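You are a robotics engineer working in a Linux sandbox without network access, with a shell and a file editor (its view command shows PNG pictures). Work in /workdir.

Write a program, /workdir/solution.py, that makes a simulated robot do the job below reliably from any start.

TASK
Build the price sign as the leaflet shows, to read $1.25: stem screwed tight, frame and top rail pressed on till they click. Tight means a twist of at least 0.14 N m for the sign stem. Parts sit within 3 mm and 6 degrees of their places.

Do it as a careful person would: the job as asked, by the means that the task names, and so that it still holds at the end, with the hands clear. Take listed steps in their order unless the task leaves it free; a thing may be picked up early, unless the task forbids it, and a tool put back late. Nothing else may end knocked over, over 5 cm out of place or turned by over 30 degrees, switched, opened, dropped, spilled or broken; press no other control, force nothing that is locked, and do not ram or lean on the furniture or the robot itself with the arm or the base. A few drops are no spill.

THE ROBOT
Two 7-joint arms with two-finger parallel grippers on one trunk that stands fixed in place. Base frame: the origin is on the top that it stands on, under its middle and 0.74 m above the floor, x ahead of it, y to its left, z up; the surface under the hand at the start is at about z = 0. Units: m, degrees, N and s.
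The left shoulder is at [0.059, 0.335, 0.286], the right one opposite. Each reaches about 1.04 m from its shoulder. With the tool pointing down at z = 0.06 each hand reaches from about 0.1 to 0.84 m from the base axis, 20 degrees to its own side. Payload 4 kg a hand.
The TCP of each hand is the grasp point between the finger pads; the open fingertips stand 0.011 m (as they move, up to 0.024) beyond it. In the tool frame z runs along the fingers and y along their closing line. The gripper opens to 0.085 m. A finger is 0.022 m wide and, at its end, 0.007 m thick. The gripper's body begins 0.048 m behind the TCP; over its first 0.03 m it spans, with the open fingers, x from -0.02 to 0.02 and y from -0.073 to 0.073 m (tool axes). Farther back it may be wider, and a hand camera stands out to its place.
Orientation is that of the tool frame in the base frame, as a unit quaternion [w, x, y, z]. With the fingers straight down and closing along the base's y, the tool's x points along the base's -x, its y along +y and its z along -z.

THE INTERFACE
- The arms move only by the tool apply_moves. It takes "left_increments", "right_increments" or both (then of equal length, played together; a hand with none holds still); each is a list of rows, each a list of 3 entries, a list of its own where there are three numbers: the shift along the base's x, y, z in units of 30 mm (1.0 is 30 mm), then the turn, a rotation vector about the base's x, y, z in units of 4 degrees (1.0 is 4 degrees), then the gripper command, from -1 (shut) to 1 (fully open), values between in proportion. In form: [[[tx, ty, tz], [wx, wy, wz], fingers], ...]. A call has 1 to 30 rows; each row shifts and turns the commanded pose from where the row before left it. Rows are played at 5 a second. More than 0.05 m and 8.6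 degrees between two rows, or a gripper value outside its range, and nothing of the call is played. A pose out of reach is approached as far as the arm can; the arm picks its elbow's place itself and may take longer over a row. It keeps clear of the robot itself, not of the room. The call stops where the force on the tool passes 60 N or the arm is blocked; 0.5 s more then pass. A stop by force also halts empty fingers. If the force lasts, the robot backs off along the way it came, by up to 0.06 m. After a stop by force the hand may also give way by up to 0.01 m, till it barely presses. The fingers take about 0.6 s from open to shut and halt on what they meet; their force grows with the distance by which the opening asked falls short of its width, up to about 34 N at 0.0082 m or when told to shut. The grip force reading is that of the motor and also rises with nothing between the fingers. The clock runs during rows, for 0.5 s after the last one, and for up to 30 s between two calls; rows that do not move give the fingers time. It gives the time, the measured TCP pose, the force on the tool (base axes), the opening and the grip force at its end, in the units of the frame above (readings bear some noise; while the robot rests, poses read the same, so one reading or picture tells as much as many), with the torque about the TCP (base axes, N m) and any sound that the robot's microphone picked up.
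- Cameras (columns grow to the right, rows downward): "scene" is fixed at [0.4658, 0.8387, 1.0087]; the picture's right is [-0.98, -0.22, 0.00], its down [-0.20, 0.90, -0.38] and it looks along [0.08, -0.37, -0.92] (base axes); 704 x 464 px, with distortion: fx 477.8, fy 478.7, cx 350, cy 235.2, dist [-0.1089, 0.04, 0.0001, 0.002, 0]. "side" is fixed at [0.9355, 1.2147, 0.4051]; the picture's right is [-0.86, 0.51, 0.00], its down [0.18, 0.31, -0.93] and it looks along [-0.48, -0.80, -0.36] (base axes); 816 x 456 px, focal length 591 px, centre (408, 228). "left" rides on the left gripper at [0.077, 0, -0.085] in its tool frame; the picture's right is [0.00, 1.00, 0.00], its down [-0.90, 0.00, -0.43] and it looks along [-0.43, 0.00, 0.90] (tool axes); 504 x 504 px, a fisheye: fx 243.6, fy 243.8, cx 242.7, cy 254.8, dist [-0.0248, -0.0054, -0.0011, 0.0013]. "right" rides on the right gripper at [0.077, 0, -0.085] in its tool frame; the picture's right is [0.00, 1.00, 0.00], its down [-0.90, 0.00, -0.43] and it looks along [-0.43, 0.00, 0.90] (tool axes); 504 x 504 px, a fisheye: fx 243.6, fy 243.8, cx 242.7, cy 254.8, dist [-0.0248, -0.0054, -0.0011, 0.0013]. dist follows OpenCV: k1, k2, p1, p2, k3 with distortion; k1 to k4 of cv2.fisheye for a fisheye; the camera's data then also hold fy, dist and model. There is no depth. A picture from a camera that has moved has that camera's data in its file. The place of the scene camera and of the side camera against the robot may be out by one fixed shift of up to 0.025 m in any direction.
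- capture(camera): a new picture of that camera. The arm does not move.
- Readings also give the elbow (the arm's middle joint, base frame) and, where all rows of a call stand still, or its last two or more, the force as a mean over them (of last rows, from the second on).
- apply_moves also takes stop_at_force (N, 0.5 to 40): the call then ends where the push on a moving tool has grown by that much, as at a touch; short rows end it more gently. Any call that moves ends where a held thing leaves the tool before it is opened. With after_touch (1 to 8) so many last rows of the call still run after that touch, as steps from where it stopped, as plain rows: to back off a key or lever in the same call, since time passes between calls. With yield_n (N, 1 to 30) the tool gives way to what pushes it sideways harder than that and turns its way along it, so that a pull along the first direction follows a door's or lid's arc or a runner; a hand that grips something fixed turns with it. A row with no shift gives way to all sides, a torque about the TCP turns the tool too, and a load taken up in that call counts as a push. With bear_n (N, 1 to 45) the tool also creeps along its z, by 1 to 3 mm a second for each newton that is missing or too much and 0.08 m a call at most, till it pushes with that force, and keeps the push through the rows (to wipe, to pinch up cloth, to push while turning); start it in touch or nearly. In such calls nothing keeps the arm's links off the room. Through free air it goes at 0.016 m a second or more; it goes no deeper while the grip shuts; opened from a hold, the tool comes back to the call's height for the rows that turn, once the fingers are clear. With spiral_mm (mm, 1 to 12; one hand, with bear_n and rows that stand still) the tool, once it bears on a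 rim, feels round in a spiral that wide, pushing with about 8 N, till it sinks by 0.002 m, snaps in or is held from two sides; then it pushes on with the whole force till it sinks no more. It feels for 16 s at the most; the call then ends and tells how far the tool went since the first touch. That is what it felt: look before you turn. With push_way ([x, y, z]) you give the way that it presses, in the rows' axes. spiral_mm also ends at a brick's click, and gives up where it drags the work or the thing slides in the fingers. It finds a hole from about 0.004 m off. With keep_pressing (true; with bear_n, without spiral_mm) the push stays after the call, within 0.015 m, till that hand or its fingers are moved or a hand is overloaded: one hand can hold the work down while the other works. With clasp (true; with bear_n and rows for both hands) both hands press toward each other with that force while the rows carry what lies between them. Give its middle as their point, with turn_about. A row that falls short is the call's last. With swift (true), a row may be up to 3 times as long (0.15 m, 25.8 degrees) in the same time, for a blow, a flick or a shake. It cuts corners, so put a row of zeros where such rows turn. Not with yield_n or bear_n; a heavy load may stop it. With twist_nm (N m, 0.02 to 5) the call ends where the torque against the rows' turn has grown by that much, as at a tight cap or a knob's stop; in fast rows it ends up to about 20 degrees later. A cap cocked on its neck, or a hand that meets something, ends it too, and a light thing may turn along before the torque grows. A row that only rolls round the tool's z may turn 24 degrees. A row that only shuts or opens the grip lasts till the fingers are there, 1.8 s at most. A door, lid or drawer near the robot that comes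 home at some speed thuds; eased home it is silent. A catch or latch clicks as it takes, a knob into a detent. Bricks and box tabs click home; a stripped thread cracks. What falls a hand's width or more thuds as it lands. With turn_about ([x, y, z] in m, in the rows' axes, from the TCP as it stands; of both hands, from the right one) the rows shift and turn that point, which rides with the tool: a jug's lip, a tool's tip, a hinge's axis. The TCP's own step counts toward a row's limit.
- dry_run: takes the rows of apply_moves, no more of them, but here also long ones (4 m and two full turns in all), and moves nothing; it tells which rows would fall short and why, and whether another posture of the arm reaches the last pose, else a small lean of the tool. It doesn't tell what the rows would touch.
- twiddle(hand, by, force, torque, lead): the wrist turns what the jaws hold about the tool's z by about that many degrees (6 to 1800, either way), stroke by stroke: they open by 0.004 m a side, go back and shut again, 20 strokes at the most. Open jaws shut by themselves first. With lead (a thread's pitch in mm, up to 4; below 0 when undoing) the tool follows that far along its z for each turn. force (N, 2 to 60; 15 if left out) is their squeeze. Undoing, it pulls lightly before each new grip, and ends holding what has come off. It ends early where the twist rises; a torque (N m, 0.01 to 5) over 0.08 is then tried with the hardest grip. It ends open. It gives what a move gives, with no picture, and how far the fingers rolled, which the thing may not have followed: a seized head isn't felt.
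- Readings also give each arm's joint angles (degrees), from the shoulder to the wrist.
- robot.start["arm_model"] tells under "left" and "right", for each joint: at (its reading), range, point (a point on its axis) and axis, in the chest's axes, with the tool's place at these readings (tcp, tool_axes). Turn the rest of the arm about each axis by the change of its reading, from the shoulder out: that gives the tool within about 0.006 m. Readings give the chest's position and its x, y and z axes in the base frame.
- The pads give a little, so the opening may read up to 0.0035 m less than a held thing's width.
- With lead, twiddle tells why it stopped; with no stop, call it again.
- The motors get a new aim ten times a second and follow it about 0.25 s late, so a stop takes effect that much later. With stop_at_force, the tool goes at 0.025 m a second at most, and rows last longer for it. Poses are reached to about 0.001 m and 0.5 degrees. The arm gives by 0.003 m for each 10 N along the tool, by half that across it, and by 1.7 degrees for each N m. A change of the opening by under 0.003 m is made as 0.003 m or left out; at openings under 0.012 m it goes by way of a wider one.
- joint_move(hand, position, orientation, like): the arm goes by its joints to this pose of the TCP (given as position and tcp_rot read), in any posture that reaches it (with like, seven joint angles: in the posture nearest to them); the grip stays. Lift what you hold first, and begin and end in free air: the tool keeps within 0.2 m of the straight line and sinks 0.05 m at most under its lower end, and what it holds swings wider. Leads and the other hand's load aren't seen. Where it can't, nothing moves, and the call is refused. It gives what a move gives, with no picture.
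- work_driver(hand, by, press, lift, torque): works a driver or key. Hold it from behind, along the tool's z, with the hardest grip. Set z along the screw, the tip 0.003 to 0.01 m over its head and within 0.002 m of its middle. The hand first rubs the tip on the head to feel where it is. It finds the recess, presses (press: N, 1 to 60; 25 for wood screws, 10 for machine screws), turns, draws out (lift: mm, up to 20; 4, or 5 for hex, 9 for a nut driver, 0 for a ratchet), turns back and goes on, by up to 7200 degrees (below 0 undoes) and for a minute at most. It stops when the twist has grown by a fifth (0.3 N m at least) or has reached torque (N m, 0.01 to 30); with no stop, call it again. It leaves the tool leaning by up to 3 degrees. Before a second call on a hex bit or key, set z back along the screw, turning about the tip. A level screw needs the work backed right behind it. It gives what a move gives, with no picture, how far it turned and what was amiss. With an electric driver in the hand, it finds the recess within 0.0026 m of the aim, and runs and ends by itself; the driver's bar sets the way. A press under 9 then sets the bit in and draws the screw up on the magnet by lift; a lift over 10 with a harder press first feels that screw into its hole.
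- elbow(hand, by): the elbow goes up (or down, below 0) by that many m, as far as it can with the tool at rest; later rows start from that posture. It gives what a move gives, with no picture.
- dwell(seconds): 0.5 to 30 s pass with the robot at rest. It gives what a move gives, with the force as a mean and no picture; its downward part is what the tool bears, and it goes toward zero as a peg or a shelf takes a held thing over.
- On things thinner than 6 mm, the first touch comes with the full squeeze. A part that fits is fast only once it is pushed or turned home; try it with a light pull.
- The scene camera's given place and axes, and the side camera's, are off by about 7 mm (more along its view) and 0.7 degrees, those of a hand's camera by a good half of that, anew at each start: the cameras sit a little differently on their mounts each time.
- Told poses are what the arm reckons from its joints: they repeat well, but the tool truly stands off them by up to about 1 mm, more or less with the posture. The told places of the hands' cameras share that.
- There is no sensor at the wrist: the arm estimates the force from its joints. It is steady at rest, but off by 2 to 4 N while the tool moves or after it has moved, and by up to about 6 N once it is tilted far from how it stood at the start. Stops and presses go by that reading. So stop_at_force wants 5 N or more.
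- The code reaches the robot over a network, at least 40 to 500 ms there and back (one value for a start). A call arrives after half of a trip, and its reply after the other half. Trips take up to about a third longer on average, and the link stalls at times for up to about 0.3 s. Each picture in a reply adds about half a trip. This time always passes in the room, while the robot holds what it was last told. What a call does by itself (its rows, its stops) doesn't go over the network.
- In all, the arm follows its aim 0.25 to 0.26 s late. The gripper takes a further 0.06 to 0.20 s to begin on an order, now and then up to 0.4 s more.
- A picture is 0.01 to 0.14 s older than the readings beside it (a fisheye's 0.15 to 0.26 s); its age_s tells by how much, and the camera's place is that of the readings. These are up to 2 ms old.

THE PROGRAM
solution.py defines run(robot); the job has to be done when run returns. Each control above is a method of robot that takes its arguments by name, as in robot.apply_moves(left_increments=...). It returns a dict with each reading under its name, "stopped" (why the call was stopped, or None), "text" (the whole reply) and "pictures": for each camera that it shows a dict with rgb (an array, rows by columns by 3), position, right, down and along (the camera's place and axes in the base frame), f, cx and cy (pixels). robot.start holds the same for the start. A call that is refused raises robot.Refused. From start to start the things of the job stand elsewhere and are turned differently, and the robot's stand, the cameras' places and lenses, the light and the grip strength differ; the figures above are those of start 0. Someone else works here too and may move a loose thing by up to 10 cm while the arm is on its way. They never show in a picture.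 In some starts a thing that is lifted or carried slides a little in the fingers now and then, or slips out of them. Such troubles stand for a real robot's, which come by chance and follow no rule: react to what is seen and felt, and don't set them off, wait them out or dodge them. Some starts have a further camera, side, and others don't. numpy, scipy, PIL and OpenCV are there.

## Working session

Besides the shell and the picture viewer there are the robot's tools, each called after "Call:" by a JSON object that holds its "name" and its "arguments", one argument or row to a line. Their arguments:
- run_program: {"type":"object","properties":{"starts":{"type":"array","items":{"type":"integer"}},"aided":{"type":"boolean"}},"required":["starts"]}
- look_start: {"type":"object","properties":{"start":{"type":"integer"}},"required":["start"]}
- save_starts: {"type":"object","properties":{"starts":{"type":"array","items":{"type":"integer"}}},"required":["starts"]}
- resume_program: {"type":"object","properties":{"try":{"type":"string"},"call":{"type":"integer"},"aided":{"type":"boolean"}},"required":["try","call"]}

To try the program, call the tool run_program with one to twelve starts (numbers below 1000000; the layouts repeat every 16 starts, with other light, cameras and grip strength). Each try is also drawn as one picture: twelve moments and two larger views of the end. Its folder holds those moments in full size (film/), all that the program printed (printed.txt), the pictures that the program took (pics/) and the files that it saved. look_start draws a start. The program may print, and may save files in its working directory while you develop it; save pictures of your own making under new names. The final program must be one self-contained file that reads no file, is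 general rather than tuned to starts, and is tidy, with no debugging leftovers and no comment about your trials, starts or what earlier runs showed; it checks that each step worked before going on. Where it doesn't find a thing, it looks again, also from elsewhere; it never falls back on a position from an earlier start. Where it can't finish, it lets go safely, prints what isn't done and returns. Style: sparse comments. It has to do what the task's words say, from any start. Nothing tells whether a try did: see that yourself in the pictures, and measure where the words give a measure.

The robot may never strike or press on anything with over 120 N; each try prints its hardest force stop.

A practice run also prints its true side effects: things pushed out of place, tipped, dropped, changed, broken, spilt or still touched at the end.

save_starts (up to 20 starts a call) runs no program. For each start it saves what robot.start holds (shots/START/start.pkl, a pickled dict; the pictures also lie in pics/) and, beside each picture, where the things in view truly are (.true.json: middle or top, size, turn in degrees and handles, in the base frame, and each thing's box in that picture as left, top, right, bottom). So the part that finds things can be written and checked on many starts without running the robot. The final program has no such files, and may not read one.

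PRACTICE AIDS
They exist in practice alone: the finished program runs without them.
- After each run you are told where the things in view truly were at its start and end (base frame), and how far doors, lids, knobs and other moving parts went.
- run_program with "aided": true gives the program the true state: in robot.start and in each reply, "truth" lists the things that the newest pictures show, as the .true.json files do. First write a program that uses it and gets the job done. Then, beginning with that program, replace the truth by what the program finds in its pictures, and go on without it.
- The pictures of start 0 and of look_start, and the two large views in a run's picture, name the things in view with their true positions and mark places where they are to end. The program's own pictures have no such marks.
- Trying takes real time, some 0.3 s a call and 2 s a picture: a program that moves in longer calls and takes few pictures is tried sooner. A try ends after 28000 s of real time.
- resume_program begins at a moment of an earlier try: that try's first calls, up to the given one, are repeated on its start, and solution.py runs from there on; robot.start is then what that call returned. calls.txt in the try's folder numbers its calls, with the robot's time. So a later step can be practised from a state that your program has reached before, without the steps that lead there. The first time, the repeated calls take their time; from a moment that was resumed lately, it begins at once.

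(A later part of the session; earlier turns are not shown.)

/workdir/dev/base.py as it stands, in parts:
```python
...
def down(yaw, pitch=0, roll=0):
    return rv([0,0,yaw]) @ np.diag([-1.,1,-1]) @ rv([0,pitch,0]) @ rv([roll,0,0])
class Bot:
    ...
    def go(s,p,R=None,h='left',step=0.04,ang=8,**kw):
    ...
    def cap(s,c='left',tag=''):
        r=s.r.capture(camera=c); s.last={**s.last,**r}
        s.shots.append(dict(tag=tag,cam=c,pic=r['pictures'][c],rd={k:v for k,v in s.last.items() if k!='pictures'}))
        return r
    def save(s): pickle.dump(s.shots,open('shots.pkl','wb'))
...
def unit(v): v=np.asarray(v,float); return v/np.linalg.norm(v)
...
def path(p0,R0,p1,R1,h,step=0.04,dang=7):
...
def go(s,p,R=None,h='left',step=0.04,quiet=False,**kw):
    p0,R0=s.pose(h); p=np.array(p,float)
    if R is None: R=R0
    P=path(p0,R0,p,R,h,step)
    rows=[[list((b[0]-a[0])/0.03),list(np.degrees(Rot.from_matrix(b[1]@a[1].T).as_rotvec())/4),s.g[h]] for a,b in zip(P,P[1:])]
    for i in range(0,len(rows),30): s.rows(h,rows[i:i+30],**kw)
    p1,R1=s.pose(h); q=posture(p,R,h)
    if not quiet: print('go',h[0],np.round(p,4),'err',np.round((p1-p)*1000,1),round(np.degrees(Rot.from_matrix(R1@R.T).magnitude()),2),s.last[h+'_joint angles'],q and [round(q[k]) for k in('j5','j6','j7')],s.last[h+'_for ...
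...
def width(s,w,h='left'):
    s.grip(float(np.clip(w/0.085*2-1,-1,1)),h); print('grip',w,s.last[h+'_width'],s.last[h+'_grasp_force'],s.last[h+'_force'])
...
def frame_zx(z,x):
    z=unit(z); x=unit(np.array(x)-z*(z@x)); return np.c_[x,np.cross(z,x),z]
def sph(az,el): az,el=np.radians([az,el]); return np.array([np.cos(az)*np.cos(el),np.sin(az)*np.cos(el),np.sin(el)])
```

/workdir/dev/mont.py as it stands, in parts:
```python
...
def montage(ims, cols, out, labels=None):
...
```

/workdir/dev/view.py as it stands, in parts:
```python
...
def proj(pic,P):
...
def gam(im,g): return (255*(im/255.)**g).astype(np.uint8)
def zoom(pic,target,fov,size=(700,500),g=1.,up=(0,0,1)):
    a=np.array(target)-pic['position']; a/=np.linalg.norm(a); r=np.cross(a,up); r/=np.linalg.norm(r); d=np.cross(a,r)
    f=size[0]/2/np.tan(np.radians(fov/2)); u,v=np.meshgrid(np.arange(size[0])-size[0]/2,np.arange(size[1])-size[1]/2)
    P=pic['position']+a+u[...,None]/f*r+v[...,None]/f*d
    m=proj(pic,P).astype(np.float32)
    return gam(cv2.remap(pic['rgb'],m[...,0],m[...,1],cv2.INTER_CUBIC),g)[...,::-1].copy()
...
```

Call:
{"name": "run_program", "arguments": {
  "starts": [0],
  "aided": true
}}

```text
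start 0: the program ran to its end; ended at 94 s after 49 calls; force stops 1, the hardest at 60 N; side effects: sign rail is still touched; picture: runs/006_start0/film.png
truly, at the start (base frame, m): sign foot middle [0.603, 0.432, 0.016], turned 150.0 degrees; sale flash middle [0.745, 0.639, 0.044], turned -129.0 degrees; dollar tile middle [0.444, 0.249, 0.038], turned -137.0 degrees; numeral one tile middle [0.544, 0.247, 0.038], turned -137.0 degrees; numeral two tile middle [0.492, 0.198, 0.038], turned -137.0 degrees; numeral five tile middle [0.449, 0.349, 0.038], turned -137.0 degrees; sign stem middle [0.471, 0.576, 0.012], turned 78.0 degrees; sign frame middle [0.778, 0.56, 0.059], turned -129.0 degrees; top rail middle [0.633, 0.716, 0.008], turned -96.0 degrees; numeral nine tile middle [0.396, 0.3, 0.038], turned -137.0 degrees; numeral block middle [0.47, 0.273, 0.01], turned -137.0 degrees; numeral seven tile middle [0.497, 0.298, 0.038], turned -137.0 degrees; orange t-shirt middle [0.089, 0.135, 0.035], its own corners (two of the hem, then the upper outer ends) [[0.007, 0.193, 0.002], [0.052, 0.114, 0.001], [0.088, 0.036, 0.001], [0.12, 0.222, 0.001]], the middle of its top edge [0.185, 0.094, 0.01], 22% lying open
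truly, at the end (base frame, m): sign foot middle [0.603, 0.432, 0.016], turned 150.0 degrees; sale flash middle [0.745, 0.639, 0.044], turned -129.0 degrees; dollar tile middle [0.444, 0.249, 0.038], turned -137.0 degrees; numeral one tile middle [0.544, 0.247, 0.038], turned -137.0 degrees; numeral two tile middle [0.492, 0.198, 0.038], turned -137.0 degrees; numeral five tile middle [0.449, 0.349, 0.038], turned -137.0 degrees; sign stem middle [0.469, 0.551, 0.012], turned -12.0 degrees; sign frame middle [0.778, 0.56, 0.059], turned -129.0 degrees; top rail middle [0.42, 0.421, 0.18], turned -5.0 degrees; numeral nine tile middle [0.396, 0.3, 0.038], turned -137.0 degrees; numeral seven tile middle [0.497, 0.298, 0.038], turned -137.0 degrees; numeral block middle [0.47, 0.273, 0.01], turned -137.0 degrees; orange t-shirt middle [0.089, 0.135, 0.035], its own corners (two of the hem, then the upper outer ends) [[0.007, 0.193, 0.002], [0.052, 0.114, 0.001], [0.088, 0.036, 0.001], [0.12, 0.222, 0.001]], the middle of its top edge [0.185, 0.094, 0.01], 22% lying open; fitting block middle [0.747, 0.586, 0.01], turned -129.0 degrees; leaflet middle [0.821, 0.353, 0.133], turned -133.0 degrees
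37.9, 48.3] [0, 35, 42] [-2.7, -2.1, 4.8]
grip 0.05 0.0508 0.1 [-1.3, -0.8, 0.0]
go l [0.471 0.576 0.112] err [-0.3 -0.1 -0.1] 0.13 [-26.9, 35.2, 6.4, 96.4, -4.9, 48.6, 47.4] [0, 48, 42] [-1.2, -0.6, -1.5]
grip 0.085 0.0852 0.1 [-1.1, -0.8, -1.1]
go l [0.5  0.5  0.15] err [-0.5 -0.3  0.7] 0.26 [0.7, 33.7, 34.0, 96.2, -21.9, 56.8, -49.1] [0, 54, -69] [0.1, -0.2, -1.5]
go l [0.6136 0.4076 0.1135] err [ 0.2 -0.2 -0.5] 0.11 [-31.6, 51.7, 7.8, 101.2, -81.4, 67.3, -30.3] [-79, 62, -31] [-0.7, -0.9, 0.1]
go l [0.6136 0.4076 0.0635] err [ 0.2 -0.3 -0.5] 0.17 [-32.3, 58.0, 6.7, 100.2, -84.1, 66.1, -24.5] [-81, 61, -25] [0.1, -1.5, 0.3]
go l [0.6136 0.4076 0.1135] err [-1.   0.5  1.1] 0.27 [-31.9, 51.5, 7.5, 101.1, -80.8, 67.2, -30.5] [-79, 62, -31] [-1.7, -1.6, -2.1]
go l [0.631 0.39  0.114] err [ 0.9 -0.1 -1.1] 0.18 [-16.0, 44.1, 15.4, 96.8, -68.3, 54.7, -53.9] [-60, 46, -59] [-1.5, -0.4, -1.2]
go l [0.631 0.39  0.064] err [ 0.1 -0.6  0.1] 0.25 [-17.4, 49.1, 13.1, 98.0, -73.0, 51.2, -47.2] [-65, 43, -51] [-1.6, -1.2, -0.5]
go l [0.631 0.39  0.114] err [-0.5 -0.2  0.9] 0.23 [-15.4, 43.7, 16.2, 97.1, -68.4, 55.0, -53.9] [-60, 46, -59] [0.0, -2.0, -2.0]
go l [0.55 0.55 0.2 ] err [ 0.2 -0.1  0.5] 0.31 [-11.5, 36.4, 22.8, 77.1, -14.5, 69.0, -9.8] [0, 68, -21] [-0.1, -1.3, -0.9]
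go l [0.633 0.716 0.128] err [-0.4  0.2 -0.6] 0.61 [-27.5, 65.4, 28.3, 31.2, -25.5, 87.2, -42.1] [0, 83, -50] [-0.9, -0.1, -1.2]
grip 0.05 0.0503 0.0 [-1.8, -1.5, -1.9]
go l [0.633 0.716 0.015] err [ 1.  -0.6  6.4] 0.38 [-25.7, 70.4, 28.5, 40.8, -28.0, 73.1, -39.5] [0, 70, -50] [-0.7, -2.1, 9.3]
grip 0.0 0.0219 33.3 [-3.5, -1.7, 11.5]
go l [0.633 0.716 0.158] err [ -0.3  -1.7 -10.2] 0.3 [-27.5, 64.1, 28.8, 30.2, -25.7, 89.0, -42.7] [0, 88, -50] [0.0, -0.5, -0.3]
go l [0.42 0.42 0.2 ] err [-1.   0.3  0.2] 0.23 [-4.1, 15.7, 12.8, 109.8, -4.1, 55.2, 18.7] [0, 55, 13] [0.1, 0.5, -0.9]
go l [0.4  0.36 0.19] err [ 0.6 -0.3  0.1] 0.34 [3.3, 13.2, 10.3, 115.4, -3.0, 51.8, 8.4] [0, 51, 4] [-0.2, -0.6, -1.1]
go l [0.42 0.42 0.2 ] err [ 0.4 -0.8  1.2] 0.43 [-4.1, 15.5, 12.4, 109.9, -4.0, 54.8, 18.8] [0, 55, 13] [-1.3, -0.4, -1.2]
go l [0.42 0.42 0.2 ] err [-0.1  0.   0.1] 0.24 [24.4, 19.8, 50.6, 110.9, -18.2, 57.5, -140.6] [0, 55, -162] [0.3, -2.5, -1.7]
go l [0.4  0.36 0.19] err [ 0.2 -0.5  0.2] 0.35 [35.2, 16.9, 50.6, 116.4, -15.9, 54.1, -151.4] [0, 51, -171] [-1.3, -0.5, -1.1]
go l [0.42 0.42 0.2 ] err [-0.3  0.4 -0.6] 0.12 [24.4, 20.0, 50.6, 110.9, -18.1, 57.4, -140.6] [0, 55, -162] [-0.9, -2.6, -1.7]
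```

```bash
cd /workdir && head -20 runs/006_start0/printed.txt | cut -c1-200; python3 -c "
import sys; sys.path.insert(0,'dev')
from view import *; from mont import montage
S=pickle.load(open('runs/006_start0/shots.pkl','rb'))
print([(i,s['tag'],s['cam']) for i,s in enumerate(S)])
ims=[]
for i,s in enumerate(S):
    t=s['rd']['left_position']; fov=60
    if s['tag']=='foot': t=[0.603,0.432,0.016]; fov=50
    if s['tag'].startswith('rail'): fov=90
    if i in (0,1,2,3,7,8,11,12): ims.append(zoom(s['pic'],t,fov,(500,330),g=0.7))
montage(ims,3,'dev/m.png',range(19))
"
```

```text
go l [0.45 0.5  0.25] err [-0.4 -1.1 -0.2] 0.34 [-23.0, 18.8, 0.7, 94.6, 0.1, 66.5, -21.2] [0, 67, -22] [-0.4, -0.6, -1.0]
go r [0.36 0.16 0.17] err [0.8 0.1 0. ] 0.27 [27.1, 40.1, -11.8, 100.7, -64.3, 45.5, 124.6] [72, 51, -129] [1.2, -0.8, -0.2]
cam [0.36534206 0.14532282 0.28362237]
go l [0.471 0.576 0.092] err [ 0.   1.2 -0.5] 0.33 [-37.9, 38.1, -10.5, 96.4, 8.9, 46.6, 35.5] [0, 45, 42] [-2.0, -0.9, -0.1]
grip 0.05 0.0503 0.1 [-2.2, -0.8, -0.2]
go l [0.471 0.576 0.017] err [ 4.6 -6.7 22.5] 1.1 [-37.2, 43.5, -10.1, 98.5, 9.4, 39.1, 34.9] [0, 35, 42] [-5.8, -13.4, 45.4]
grip 0.0 0.0 24.0 [-1.1, 1.1, 14.0]
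STOP stopped in row 3 (left hand): the held thing left the tool; the commanded pose is now the measured one
go l [0.471 0.576 0.212] err [  1.7  -4.6 -98.1] 0.93 [-38.4, 35.8, -11.5, 95.8, 7.9, 49.3, 36.3] [0, 64, 42] [-0.3, -1.3, 0.6]
go l [0.3421 0.2772 0.179 ] err [-0.8 -0.3 -0.2] 0.23 [14.6, 7.6, 4.4, 125.4, -0.5, 47.1, -99.7] [0, 47, -102] [0.0, -1.2, -1.9]
go l [0.3421 0.2772 0.179 ] err [ 0.5 -0.2 -0.1] 0.25 [9.5, 7.9, -0.8, 125.1, 0.0, 47.0, -55.2] [0, 47, -57] [0.1, -0.8, -0.2]
go l [0.3421 0.2772 0.179 ] err [-0.4 -0.4 -0.2] 0.36 [5.0, 8.0, -6.2, 125.1, 1.4, 47.0, -12.4] [0, 47, -12] [-0.3, -0.9, -0.4]
go l [0.3421 0.2772 0.179 ] err [ 0.5  0.8 -0.5] 0.33 [-0.1, 8.5, -11.8, 124.7, 2.6, 47.3, 31.7] [0, 47, 33] [-1.8, -0.5, -1.4]
go l [0.3421 0.2772 0.179 ] err [-0.1  0.4 -0.2] 0.24 [-5.6, 8.8, -17.6, 124.6, 3.3, 47.3, 75.9] [0, 47, 78] [0.8, -0.3, -1.0]
go l [0.471 0.576 0.212] err [-0.3  0.8  0.7] 0.26 [-25.6, 27.7, 8.2, 88.1, -3.9, 64.5, 46.6] [0, 64, 42] [-0.7, -0.7, -0.4]
STOP stopped in row 5 (left hand): the force on the tool passed its limit at 60 N (the readings are from after the stop); the commanded pose is now the measured one
go l [0.471 0.576 0.017] err [ 5.   6.6 30. ] 1.48 [-27.3, 41.7, 6.0, 99.2, -5.9, 37.9, 48.3] [0, 35, 42] [-2.7, -2.1, 4.8]
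grip 0.05 0.0508 0.1 [-1.3, -0.8, 0.0]
go l [0.471 0.576 0.112] err [-0.3 -0.1 -0.1] 0.13 [-26.9, 35.2, 6.4, 96.4, -4.9, 48.6, 47.4] [0, 48, 42] [-1.2, -0.6, -1.5]
grip 0.085 0.0852 0.1 [-1.1, -0.8, -1.1]
[(0, 'stem', 'left'), (1, 'stem held', 'left'), (2, 'stem', 'right'), (3, 'stem', 'right'), (4, 'stem', 'right'), (5, 'stem', 'right'), (6, 'stem', 'right'), (7, 'foot', 'left'), (8, 'foot', 'left'), (9, 'rail', 'left'), (10, 'rail held', 'left'), (11, 'rail', 'right'), (12, 'rail', 'right')]
```

View /workdir/dev/m.png

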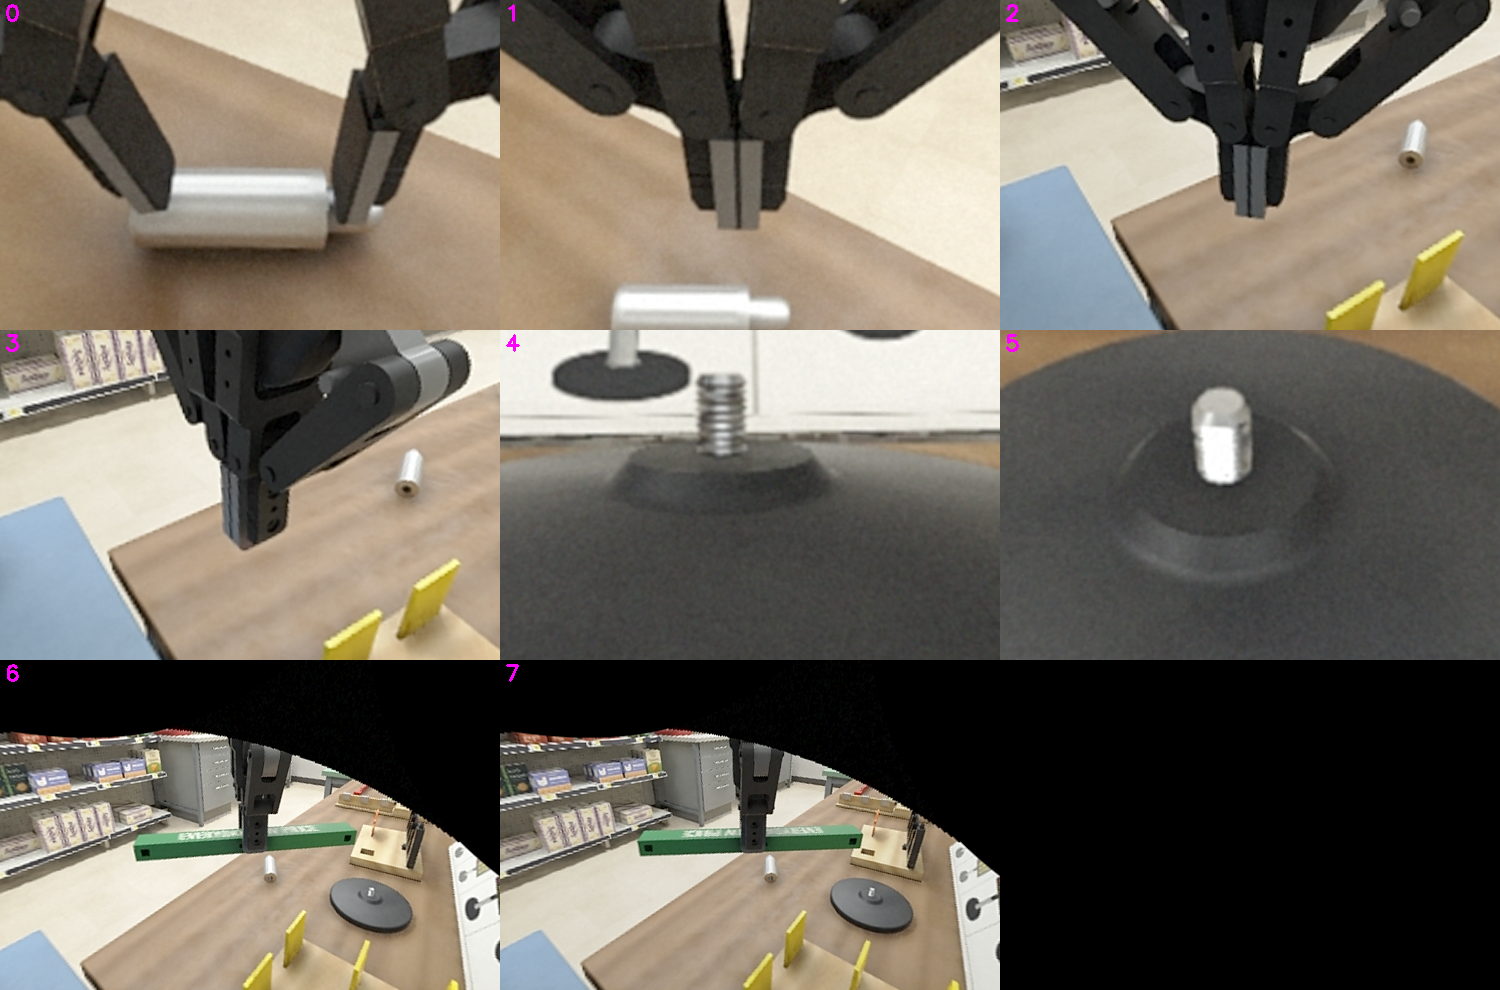

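```bash
cd /workdir && cat > dev/e2.py <<'EOF'
def run(robot):
    b=Bot(robot)
    T={t['name']:t for t in robot.start['truth']}
    def truth(n):
        r=b.cap('scene'); return {t['name']:t for t in r['truth']}.get(n)
    b.go([0.45,0.5,0.25],down(-135))
    Rr=frame_zx(sph(110,-40),sph(110,50)); pr=np.array([0.36,0.14,0.17])
    b.go(pr,Rr,'right')
    c=np.array(T['top rail']['centre']); y=T['top rail']['yaw']; ex=sph(y,0)
    R=down(y); c=c+ex*0.035
    b.go(c+[0,0,0.1],R); b.width(0.05); b.go(c+[0,0,0.018],R); b.width(0.0);  b.go(c+[0,0,0.15],R)
    for yaw,p in ((-180,[0.40,0.30,0.24]),(-5,[0.32,0.30,0.24])):
        b.go([0.42,0.42,0.24],down(yaw)); b.go(p,down(yaw)); b.cap('right','rail'); b.go([0.42,0.42,0.24],down(yaw))
    b.go([0.40,0.36,0.27],down(-180,0,-40)); b.cap('right','rail');b.go([0.40,0.36,0.27],down(-180,0,40)); b.cap('right','rail')
    b.go(c+[0,0,0.1],R); b.go(c+[0,0,0.018],R); b.width(0.05); b.go(c+[0,0,0.1],R)
    c=np.array(T['sign stem']['centre']); a=sph(T['sign stem']['yaw'],0)
    print(T['sign stem'])
    up=np.array([0,0,1.])
    z=unit(-a*np.sin(np.radians(25))-up*np.cos(np.radians(25)))
    R=frame_zx(z,a)
    p=c-z*0.016+a*0.004
    b.go(p-z*0.08,R); b.cap(tag='stem'); b.go(p,R); b.cap(tag='stem'); b.width(0.0); b.go(p+[0,0,0.1],R); b.cap(tag='stem held')
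    Rs=R.T@np.c_[np.cross(up,a),up,a]; ps=R.T@(c-p)
    b.go([0.40,0.34,0.22],down(-180,25)); b.cap('right','stem')
    b.go([0.38,0.32,0.22],down(-240,25)); b.cap('right','stem')
    b.go([0.38,0.32,0.22],down(-90,25)); b.cap('right','stem')
    b.save()
EOF
cat dev/base.py dev/e2.py > solution.py
```

```text
(no output)
```

Call:
{"name": "run_program", "arguments": {
  "starts": [0],
  "aided": true
}}

```text
start 0: the program ran to its end; ended at 99 s after 38 calls; force stops 0; side effects: sign stem is still touched; picture: runs/007_start0/film.png
truly, at the start (base frame, m): sign foot middle [0.603, 0.432, 0.016], turned 150.0 degrees; sale flash middle [0.745, 0.639, 0.044], turned -129.0 degrees; dollar tile middle [0.444, 0.249, 0.038], turned -137.0 degrees; numeral one tile middle [0.544, 0.247, 0.038], turned -137.0 degrees; numeral two tile middle [0.492, 0.198, 0.038], turned -137.0 degrees; numeral five tile middle [0.449, 0.349, 0.038], turned -137.0 degrees; sign stem middle [0.471, 0.576, 0.012], turned 78.0 degrees; sign frame middle [0.778, 0.56, 0.059], turned -129.0 degrees; top rail middle [0.633, 0.716, 0.008], turned -96.0 degrees; numeral nine tile middle [0.396, 0.3, 0.038], turned -137.0 degrees; numeral block middle [0.47, 0.273, 0.01], turned -137.0 degrees; numeral seven tile middle [0.497, 0.298, 0.038], turned -137.0 degrees; orange t-shirt middle [0.089, 0.135, 0.035], its own corners (two of the hem, then the upper outer ends) [[0.007, 0.193, 0.002], [0.052, 0.114, 0.001], [0.088, 0.036, 0.001], [0.12, 0.222, 0.001]], the middle of its top edge [0.185, 0.094, 0.01], 22% lying open
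truly, at the end (base frame, m): sign foot middle [0.603, 0.432, 0.016], turned 150.0 degrees; sale flash middle [0.745, 0.639, 0.044], turned -129.0 degrees; dollar tile middle [0.444, 0.249, 0.038], turned -137.0 degrees; numeral one tile middle [0.544, 0.247, 0.038], turned -137.0 degrees; numeral two tile middle [0.492, 0.198, 0.038], turned -137.0 degrees; numeral five tile middle [0.449, 0.349, 0.038], turned -137.0 degrees; sign stem middle [0.379, 0.324, 0.202], turned -89.0 degrees; sign frame middle [0.778, 0.56, 0.059], turned -129.0 degrees; top rail middle [0.632, 0.716, 0.008], turned -96.0 degrees; numeral nine tile middle [0.396, 0.3, 0.038], turned -137.0 degrees; numeral seven tile middle [0.497, 0.298, 0.038], turned -137.0 degrees; numeral block middle [0.47, 0.273, 0.01], turned -137.0 degrees; orange t-shirt middle [0.089, 0.135, 0.035], its own corners (two of the hem, then the upper outer ends) [[0.007, 0.193, 0.002], [0.052, 0.114, 0.001], [0.088, 0.036, 0.001], [0.12, 0.222, 0.001]], the middle of its top edge [0.185, 0.094, 0.01], 22% lying open
12 0.158 ] err [-0.9 -0.7 -0.3] 0.4 [-28.2, 58.0, 11.6, 39.8, -9.6, 82.9, -48.2] [0, 82, -53] [-1.5, -0.3, -2.7]
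go l [0.42 0.42 0.24] err [0.3 0.5 1.9] 0.28 [-23.9, 13.4, -11.7, 104.3, 2.9, 62.8, 11.3] [0, 62, 13] [-1.5, 0.3, -1.9]
go l [0.4  0.3  0.24] err [-0.3  0.2 -0.4] 0.34 [-10.2, 10.0, -17.3, 109.3, 3.2, 61.3, -8.3] [0, 61, -6] [-0.8, 1.3, -0.6]
go l [0.42 0.42 0.24] err [ 0.   0.2 -0.3] 0.53 [-22.7, 13.2, -10.5, 104.9, 2.9, 62.0, 10.8] [0, 62, 13] [-0.4, 0.6, -1.1]
go l [0.42 0.42 0.24] err [ 0.  -0.1  0. ] 0.56 [-1.8, 12.9, 15.4, 105.3, -3.9, 62.5, -155.9] [0, 62, -162] [-1.3, -1.0, -0.8]
go l [0.32 0.3  0.24] err [ 1.3 -0.2 -0.3] 0.63 [-66.9, 30.2, -101.9, 119.8, 31.8, 70.4, 135.8] [0, 60, 177] [-0.8, 0.6, -1.9]
go l [0.42 0.42 0.24] err [ 0.2 -0.3 -0.5] 0.5 [-26.7, 13.6, -15.1, 104.7, 3.7, 62.1, -164.3] [0, 62, -162] [-0.2, -0.9, -0.7]
go l [0.4  0.36 0.27] err [-0.5  0.3  1.5] 0.29 [-74.9, 34.3, -62.3, 101.5, -9.3, 72.2, 17.9] [-33, 83, 45] [-2.2, -2.3, -2.2]
go l [0.4  0.36 0.27] err [-0.9 -0.2 -0.3] 0.35 [-8.8, 23.9, -47.7, 107.4, 46.6, 89.5, -55.3] [36, 78, -42] [1.4, 1.3, -0.7]
go l [0.6293 0.6812 0.108 ] err [ 0.2  0.8 -0.5] 0.4 [-41.3, 63.9, -32.0, 42.6, 29.0, 79.3, -64.2] [0, 75, -53] [-1.1, -0.9, -1.0]
go l [0.6293 0.6812 0.026 ] err [-0.   1.   1.7] 0.52 [-41.6, 67.9, -29.5, 48.7, 29.7, 68.7, -66.0] [0, 66, -53] [-0.9, -1.9, 2.0]
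grip 0.05 0.05 0.1 [0.3, -0.8, -0.6]
go l [0.6293 0.6812 0.108 ] err [-0.4 -0.2 -0.5] 0.26 [-41.6, 63.5, -32.1, 43.5, 28.6, 78.5, -64.2] [0, 75, -53] [-0.5, -0.6, 0.4]
{'name': 'sign stem', 'centre': [0.471, 0.576, 0.012], 'size': [0.024, 0.024, 0.072], 'yaw': 78.0, 'tilt': 90, 'foot_top_z': [0.0, 0.024]}
go l [0.4803 0.6196 0.099 ] err [ 0.6 -0.2  0.9] 0.14 [-60.9, 60.7, -42.2, 64.9, 18.0, 82.2, -52.6] [-14, 81, -30] [-1.8, -1.8, -2.1]
go l [0.4732 0.5865 0.0265] err [ 0.9 -0.1 -0.6] 0.09 [-60.5, 64.2, -40.5, 74.4, 19.8, 69.8, -54.5] [-16, 69, -29] [-2.0, -0.4, 0.2]
grip 0.0 0.024 33.9 [-0.8, 0.4, 1.7]
go l [0.4732 0.5865 0.1265] err [-0.9 -0.1 -0.5] 0.11 [-61.6, 55.9, -43.6, 71.5, 16.1, 80.1, -55.2] [-15, 80, -32] [-2.3, -1.5, -2.4]
go l [0.4  0.34 0.22] err [-0.7 -0.3 -0.9] 0.12 [-98.1, 12.1, -103.2, 133.4, 29.9, 27.0, -27.0] [-1, 24, 3] [0.9, -0.3, -0.5]
go l [0.38 0.32 0.22] err [1.4 0.  0.2] 0.55 [-82.2, 49.4, -103.6, 124.3, 40.3, 53.3, 21.7] [-33, 50, 103] [-0.3, 0.7, -1.3]
go l [0.38 0.32 0.22] err [-1.1 -0.2 -0.2] 0.28 [-10.0, 19.1, -42.9, 113.2, 36.0, 71.7, -140.2] [25, 65, -128] [-0.1, -0.6, -0.6]
```

```bash
cd /workdir && python3 -c "
import sys; sys.path.insert(0,'dev')
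from view import *; from mont import montage
S=pickle.load(open('runs/007_start0/shots.pkl','rb'))
print([(i,s['tag'],s['cam']) for i,s in enumerate(S)])
ims=[]
for i,s in enumerate(S):
    t=np.array(s['rd']['left_position'])-[0,0,0.015]; fov=45
    if s['tag'].startswith('rail'): fov=85
    if i!=4: ims.append(zoom(s['pic'],t,fov,(500,330),g=0.7))
montage(ims,3,'dev/m.png',range(19))
"
```

```text
[(0, 'rail', 'right'), (1, 'rail', 'right'), (2, 'rail', 'right'), (3, 'rail', 'right'), (4, 'stem', 'left'), (5, 'stem', 'left'), (6, 'stem held', 'left'), (7, 'stem', 'right'), (8, 'stem', 'right'), (9, 'stem', 'right')]
```

View /workdir/dev/m.png

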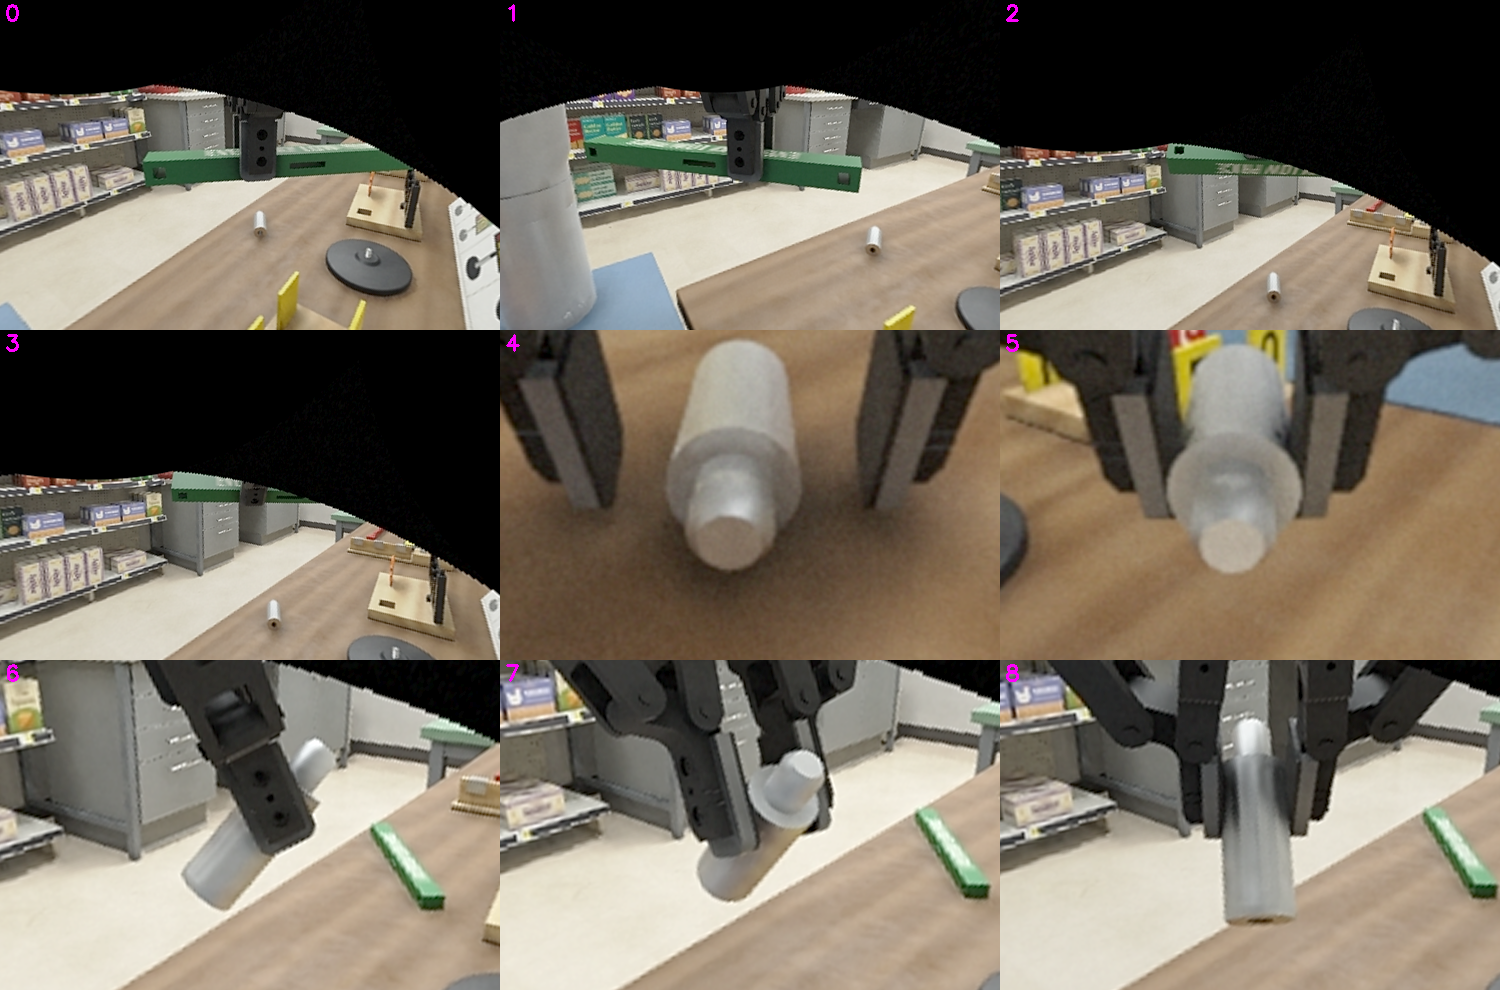

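```bash
mkdir -p /workdir/src && cd /workdir && cat > src/a_geom.py <<'EOF'
"""Builds the price sign: stem, frame, the tiles of $1.25, top rail and sale flash."""
import itertools

import cv2
import numpy as np
from scipy.spatial import ConvexHull
from scipy.spatial.transform import Rotation

MM = 1e-3
X, Y, UP = np.eye(3)


# ---------------------------------------------------------------- geometry

def unit(v):
    v = np.asarray(v, float)
    return v / (np.linalg.norm(v, axis=-1, keepdims=True) + 1e-12)


def rot(degrees):
    return Rotation.from_rotvec(np.radians(degrees)).as_matrix()


def rotvec(R):
    return np.degrees(Rotation.from_matrix(R).as_rotvec())


def pose(p=(0, 0, 0), R=np.eye(3)):
    T = np.eye(4)
    T[:3, :3], T[:3, 3] = R, p
    return T


def shift(x=0.0, y=0.0, z=0.0):
    return pose((x, y, z))


def turn(x=0.0, y=0.0, z=0.0):
    return pose(R=rot([x, y, z]))


def inv(T):
    return pose(-T[:3, :3].T @ T[:3, 3], T[:3, :3].T)


def apply(T, points):
    return np.asarray(points) @ T[:3, :3].T + T[:3, 3]


def moved(T, by):
    return pose(T[:3, 3] + by, T[:3, :3])


def nudged(T, d):
    """T shifted by d[:3] mm and turned by d[3:] degrees, in its own axes."""
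    return T @ pose(d[:3] * MM, rot(d[3:]))


def gap(A, B):
    return np.linalg.norm(A[:3, 3] - B[:3, 3]), np.linalg.norm(rotvec(A[:3, :3].T @ B[:3, :3]))


def angle(a, b):
    return np.degrees(np.arccos(np.clip(unit(a) @ unit(b), -1, 1)))


def angle_about(a, b, axis):
    return np.degrees(np.arctan2(np.cross(a, b) @ axis, a @ b - (a @ axis) * (b @ axis)))


def heading(v):
    return np.degrees(np.arctan2(v[1], v[0]))


def wrap(a):
    return (a + 180) % 360 - 180


def direction(azimuth, elevation=0.0):
    a, e = np.radians([azimuth, elevation])
    return np.array([np.cos(a) * np.cos(e), np.sin(a) * np.cos(e), np.sin(e)])


def axes(z, x):
    z = unit(z)
    x = unit(x - z * (z @ x))
    return np.c_[x, np.cross(z, x), z]


def swing(a, b):
    """The shortest turn from direction a to b, as a rotation vector."""
    return unit(np.cross(a, b)) * angle(a, b)


class Solid:
    """A convex piece of a part, given by its corners in mm."""

    def __init__(self, corners, colour=None):
        corners = np.array(corners, float) * MM
        hull = ConvexHull(corners)
        self.colour, self.corners = colour, corners[hull.vertices]
        self.planes = hull.equations[np.unique(np.round(hull.equations, 6) + 0.0, axis=0, return_index=True)[1]]
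        self.centre = (corners.min(0) + corners.max(0)) / 2
        self.radius = np.linalg.norm(corners - self.centre, axis=1).max()
        self.edges = []
        for i, (face, others) in enumerate(zip(hull.simplices, hull.neighbors)):
            for k, j in enumerate(others):
                n, m = hull.equations[i, :3], hull.equations[j, :3]
                if i < j and n @ m < 0.9999:
                    self.edges.append((*corners[np.delete(face, k)], n, m))

    def entry(self, origin, rays, margin=0.0):
        """How far along each ray the solid begins (inf for a miss)."""
        out = np.full(len(rays), np.inf)
        to = self.centre - origin
        near = np.flatnonzero(to @ to - (rays @ to) ** 2 < (self.radius + 2 * abs(margin)) ** 2)
        if len(near):
            rate = rays[near] @ self.planes[:, :3].T
            rate[np.abs(rate) < 1e-9] = 1e-9
            t = (margin - self.planes[:, :3] @ origin - self.planes[:, 3]) / rate
            first, last = np.where(rate < 0, t, 0).max(1), np.where(rate > 0, t, np.inf).min(1)
            out[near] = np.where(first < last, first, np.inf)
        return out

    def distance(self, points):
        """A lower bound on the distance of each point from the solid."""
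        return (points @ self.planes[:, :3].T + self.planes[:, 3]).max(-1)


def box(x, y, z, colour=None):
    spans = [(-s / 2, s / 2) if np.isscalar(s) else s for s in (x, y, z)]
    return Solid(list(itertools.product(*spans)), colour)


def lathe(profile, colour=None, sides=36):
    a = np.arange(sides) * 2 * np.pi / sides
    grow = 2 / (1 + np.cos(np.pi / sides))
    return Solid([(grow * r * np.cos(t), grow * r * np.sin(t), z) for r, z in profile for t in a], colour)


class Shape:
    """A part as convex solids, with points sampled along their edges."""

    def __init__(self, solids, step=2.0):
        self.solids = solids
        rows = []
        for solid in solids:
            for a, b, n, m in solid.edges if solid.colour else ():
                count = max(1, round(np.linalg.norm(b - a) / (step * MM)))
                for t in (np.arange(count) + 0.5) / count:
                    rows.append((a + t * (b - a), unit(b - a), n, m, solid.colour))
        if rows:
            self.points, self.along, self.side_a, self.side_b, self.colours = map(np.array, zip(*rows))
        self.corners = np.vstack([s.corners for s in solids])
        self.low, self.high = self.corners.min(0), self.corners.max(0)
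        self.centre = (self.low + self.high) / 2


class Body:
    def __init__(self, name, shape, T):
        self.name, self.shape, self.T = name, shape, T

    @property
    def centre(self):
        return apply(self.T, self.shape.centre)

    def entry(self, origin, rays, margin=0.0, colour=None):
        origin, rays = apply(inv(self.T), origin), rays @ self.T[:3, :3]
        hits = [s.entry(origin, rays, margin) for s in self.shape.solids if colour in (None, s.colour)]
        return np.min(hits, axis=0) if hits else np.full(len(rays), np.inf)

    def distance(self, points):
        points = apply(inv(self.T), points)
        return np.min([s.distance(points) for s in self.shape.solids], axis=0)
EOF
python3 -c "
import sys; sys.path.insert(0,'dev')
from view import *; from mont import montage
ims=[]
for s in (0,1,3,6,9,13):
    d=pickle.load(open(f'shots/{s}/start.pkl','rb')); p=d['pictures']['left']
    print(s,[p[k] for k in ('f','fy','cx','cy','dist')])
    q=d['left_tcp_rot']; R=Rot.from_quat([q[1],q[2],q[3],q[0]]).as_matrix()
    print('  ',R.T@(p['position']-d['left_position']),R.T@p['along'],R.T@p['right'])
    ims.append(cv2.resize(gam(p['rgb'],0.7)[270:504,30:470,::-1],None,fx=1.5,fy=1.5))
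montage(ims,2,'dev/m.png',range(19))
"
```

```text
0 [243.6, 243.8, 242.7, 254.8, array([-0.0248, -0.0054, -0.0011,  0.0013])]
   [ 0.07692905  0.0004     -0.08555403] [-0.43069574 -0.0012      0.9025632 ] [-1.19839760e-03  1.00000000e+00  8.02398398e-04]
1 [243.6, 243.8, 242.7, 254.8, array([-0.0248, -0.0054, -0.0011,  0.0013])]
   [ 0.07704203 -0.00015374 -0.08539252] [-4.31411304e-01  8.59211304e-04  9.02181577e-01] [ 7.02002990e-04  1.00000060e+00 -5.01195994e-04]
3 [243.6, 243.8, 242.7, 254.8, array([-0.0248, -0.0054, -0.0011,  0.0013])]
   [ 0.07677085  0.0004     -0.08534663] [-4.32503937e-01 -6.00000000e-04  9.01536796e-01] [-1.5999968e-03  1.0000000e+00 -3.1999968e-06]
6 [243.6, 243.8, 242.7, 254.8, array([-0.0248, -0.0054, -0.0011,  0.0013])]
   [ 7.71002458e-02  4.57997542e-05 -8.50000000e-02] [-4.3020114e-01 -1.3959886e-04  9.0280000e-01] [-2.9999740e-04  1.0000026e+00  1.0000000e-04]
9 [243.6, 243.8, 242.7, 254.8, array([-0.0248, -0.0054, -0.0011,  0.0013])]
   [ 0.07702929  0.00025423 -0.08525423] [-4.29795677e-01 -6.13956772e-05  9.02961396e-01] [-8.00600799e-04  1.00000040e+00 -3.00399399e-04]
13 [243.6, 243.8, 242.7, 254.8, array([-0.0248, -0.0054, -0.0011,  0.0013])]
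   [ 7.63299233e-02 -7.66167701e-05 -8.53533065e-02] [-0.42949427 -0.00146625  0.90316053] [-1.90039680e-03  9.99998598e-01  8.01798995e-04]
```

View /workdir/dev/m.png

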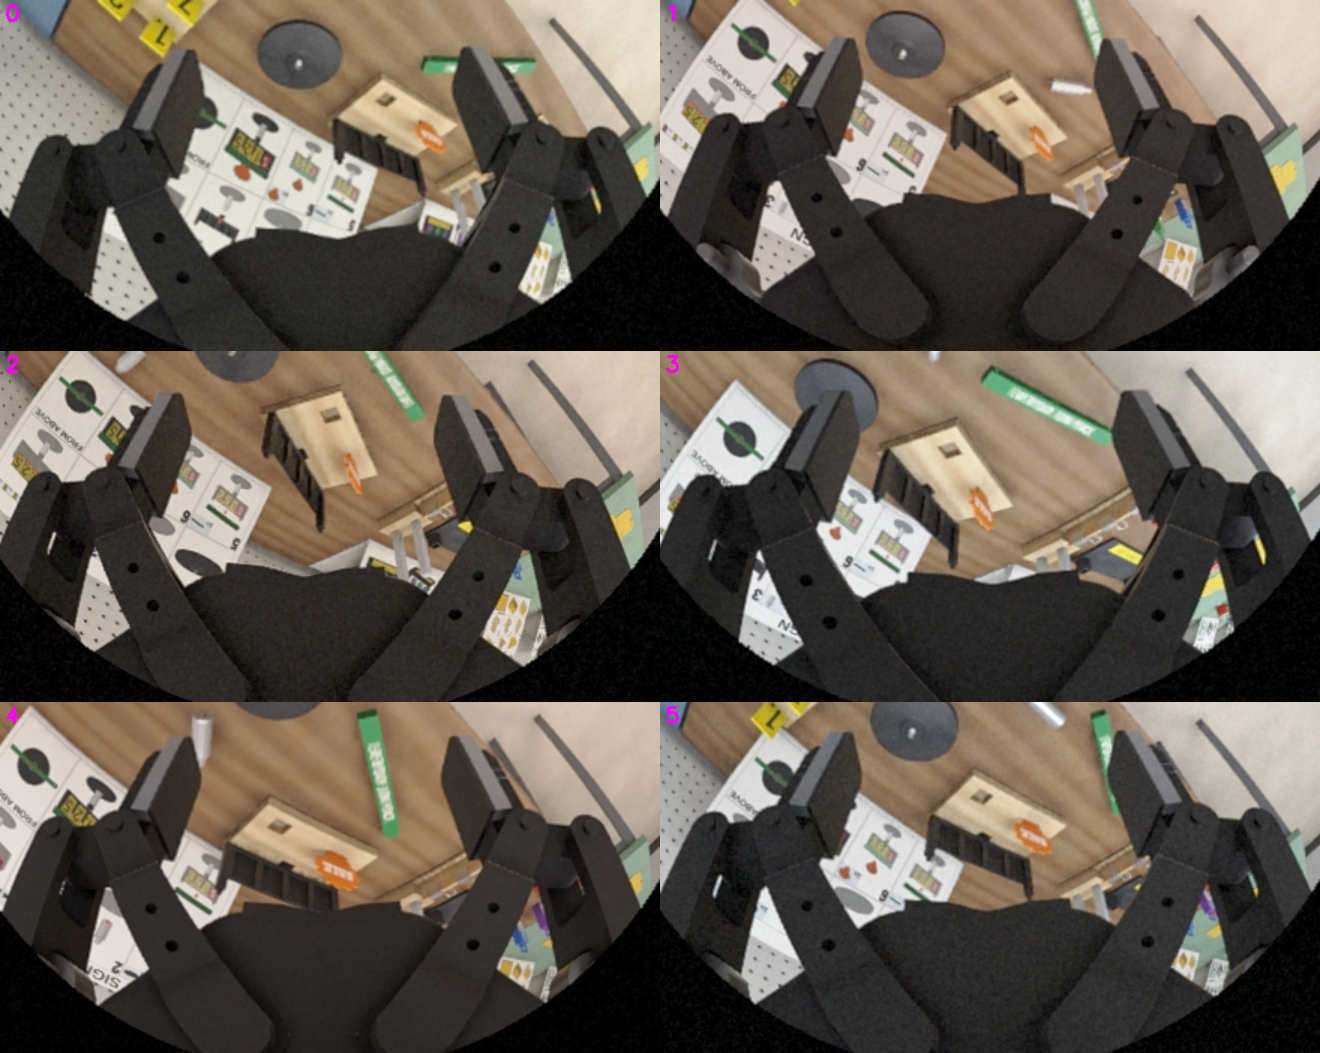

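```bash
cd /workdir && python3 -c "
import sys,json; sys.path.insert(0,'dev')
from view import *; from mont import montage
np.set_printoptions(linewidth=200,precision=2,suppress=True)
for s in range(16):
    d=pickle.load(open(f'shots/{s}/start.pkl','rb')); p=d['pictures']['left']; im=p['rgb'].astype(float)
    hsv=cv2.cvtColor(cv2.GaussianBlur(p['rgb'],(0,0),1),cv2.COLOR_RGB2HSV).astype(float)
    T={t['name']:t for t in json.load(open(f'shots/{s}/pics/000_left.true.json'))['things']}
    u,v=np.meshgrid(np.linspace(-.2,.2,30),np.linspace(-.1,.1,20)); P=np.array([0.55,0.5,0])+u[...,None]*np.array([.707,.707,0])+v[...,None]*np.array([-.707,.707,0])
    m=proj(p,P).reshape(-1,2).astype(int).clip(0,503); c=im[m[:,1],m[:,0]]; c=c[(c[:,0]>c[:,2]+20)]; tab=np.median(c,0)
    def col(n,test):
        if n not in T: return np.zeros(3)
        l,t,r,b=T[n]['box']; x=im[max(t-3,0):b+3,max(l-3,0):r+3].reshape(-1,3); k=test(x); return np.median(x[k>=np.quantile(k,0.9)],0)
    print(s,'tab',tab,'blk',col('numeral block',lambda x:x.sum(1)),'yel',col('numeral five tile',lambda x:x[:,1]-x[:,2]),'red',col('dollar tile',lambda x:x[:,0]-x[:,1]),'or',col('sale flash',lambda x:x[:,0]-x[:,2]),'gr',col('top rail',lambda x:x[:,1]-x[:,0]),'st',col('sign stem',lambda x:x[:,2]-x[:,0]))
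S=pickle.load(open('runs/004_start7/shots.pkl','rb')); im=S[4]['pic']['rgb']
cv2.imwrite('dev/m.png',cv2.resize(im[210:330,130:330,::-1],None,fx=5,fy=5,interpolation=cv2.INTER_NEAREST))
for f in ('runs/004_start7','runs/007_start0'):
  for s in pickle.load(open(f+'/shots.pkl','rb')):
    p=s['pic'];d=s['rd'];h=s['cam']
    q=d[h+'_tcp_rot']; R=Rot.from_quat([q[1],q[2],q[3],q[0]]).as_matrix()
    print(h,1000*R.T@(p['position']-d[h+'_position']),100*R.T@p['along'])
"
```

```text
0 tab [130. 102.  69.] blk [190. 161. 112.] yel [186. 164.  18.] red [136.  30.  17.] or [187.   92.5  31. ] gr [ 68.  140.   81.5] st [244.5 246.  241.5]
1 tab [141.  104.5  75. ] blk [207. 169. 125.] yel [196. 162.  28.] red [145.  35.  21.] or [190.  96.  37.] gr [ 83.  149.   96.5] st [226.5 217.  214. ]
2 tab [121.   85.   50.5] blk [180. 144.  96.] yel [158. 129.   6.] red [122.  23.  10.] or [177.  71.  12.] gr [ 46. 107.  51.] st [243. 231. 223.]
3 tab [124.  91.  60.] blk [186. 151. 106.] yel [167.  139.   18.5] red [124.  26.  13.] or [184.  99.  43.] gr [ 66. 129.  73.] st [165.  157.5 150. ]
4 tab [121.  92.  62.] blk [185. 163. 115.] yel [183.  162.5  19. ] red [129.   29.5  17. ] or [181.  93.  37.] gr [ 61. 129.  72.] st [212. 212. 210.]
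5 tab [136. 103.  68.] blk [207. 171. 123.] yel [201. 172.  26.] red [145.  35.  20.] or [202. 110.  50.] gr [ 66. 140.  79.] st [191.5 185.  182.5]
6 tab [136. 110.  82.] blk [207. 182. 141.] yel [196.5 183.   38. ] red [132.  38.  24.] or [191.  97.  37.] gr [ 76. 152.  99.] st [207. 212. 220.]
7 tab [135. 100.  63.] blk [196. 164. 113.] yel [189. 163.   7.] red [152.   31.   17.5] or [191.  82.  16.] gr [ 68. 147.  82.] st [63. 63. 62.]
8 tab [128. 100.  69.] blk [196. 167. 123.] yel [214. 199.  81.] red [159.5  67.   48. ] or [176.  92.  41.] gr [ 61. 116.  72.] st [212.5 212.  209.5]
9 tab [123.  88.  56.] blk [192. 153. 109.] yel [181. 151.  10.] red [137.  28.  15.] or [183.5  77.   16. ] gr [ 55. 128.  68.] st [29.  23.5 20. ]
10 tab [122.5  89.   56. ] blk [191.  159.  106.5] yel [167. 144.  15.] red [129.  29.  15.] or [162.5  68.   15.5] gr [ 70. 131.  72.] st [202. 198. 188.]
11 tab [124.  97.  65.] blk [192. 164. 122.] yel [199.  177.   27.5] red [138.  37.  23.] or [183.  85.  22.] gr [ 53. 139.  79.] st [230.5 234.  237. ]
12 tab [115.  86.  57.] blk [169. 145. 101.] yel [159. 139.  13.] red [120.  28.  16.] or [169.  76.  20.] gr [ 59. 128.  67.] st [217. 219. 219.]
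13 tab [127.  99.  71.] blk [181.5 158.  117. ] yel [170. 153.  14.] red [128.  29.  19.] or [177.  82.  23.] gr [ 60. 138.  81.] st [190. 192. 197.]
14 tab [132.  102.   68.5] blk [197. 168. 123.] yel [209. 189.  38.] red [139.  37.  21.] or [181.  87.  29.] gr [ 85. 148.  95.] st [225.5 226.5 225. ]Traceback (most recent call last):
  File "<string>", line 14, in <module>
    print(s,'tab',tab,'blk',col('numeral block',lambda x:x.sum(1)),'yel',col('numeral five tile',lambda x:x[:,1]-x[:,2]),'red',col('dollar tile',lambda x:x[:,0]-x[:,1]),'or',col('sale flash',lambda x:x[:,0]-x[:,2]),'gr',col('top rail',lambda x:x[:,1]-x[:,0]),'st',col('sign stem',lambda x:x[:,2]-x[:,0]))
                                                                                                                                                                              ~~~^^^^^^^^^^^^^^^^^^^^^^^^^^^^^^^^^^^^^
  File "<string>", line 13, in col
    l,t,r,b=T[n]['box']; x=im[max(t-3,0):b+3,max(l-3,0):r+3].reshape(-1,3); k=test(x); return np.median(x[k>=np.quantile(k,0.9)],0)
            ~~~~^^^^^^^
KeyError: 'box'
```

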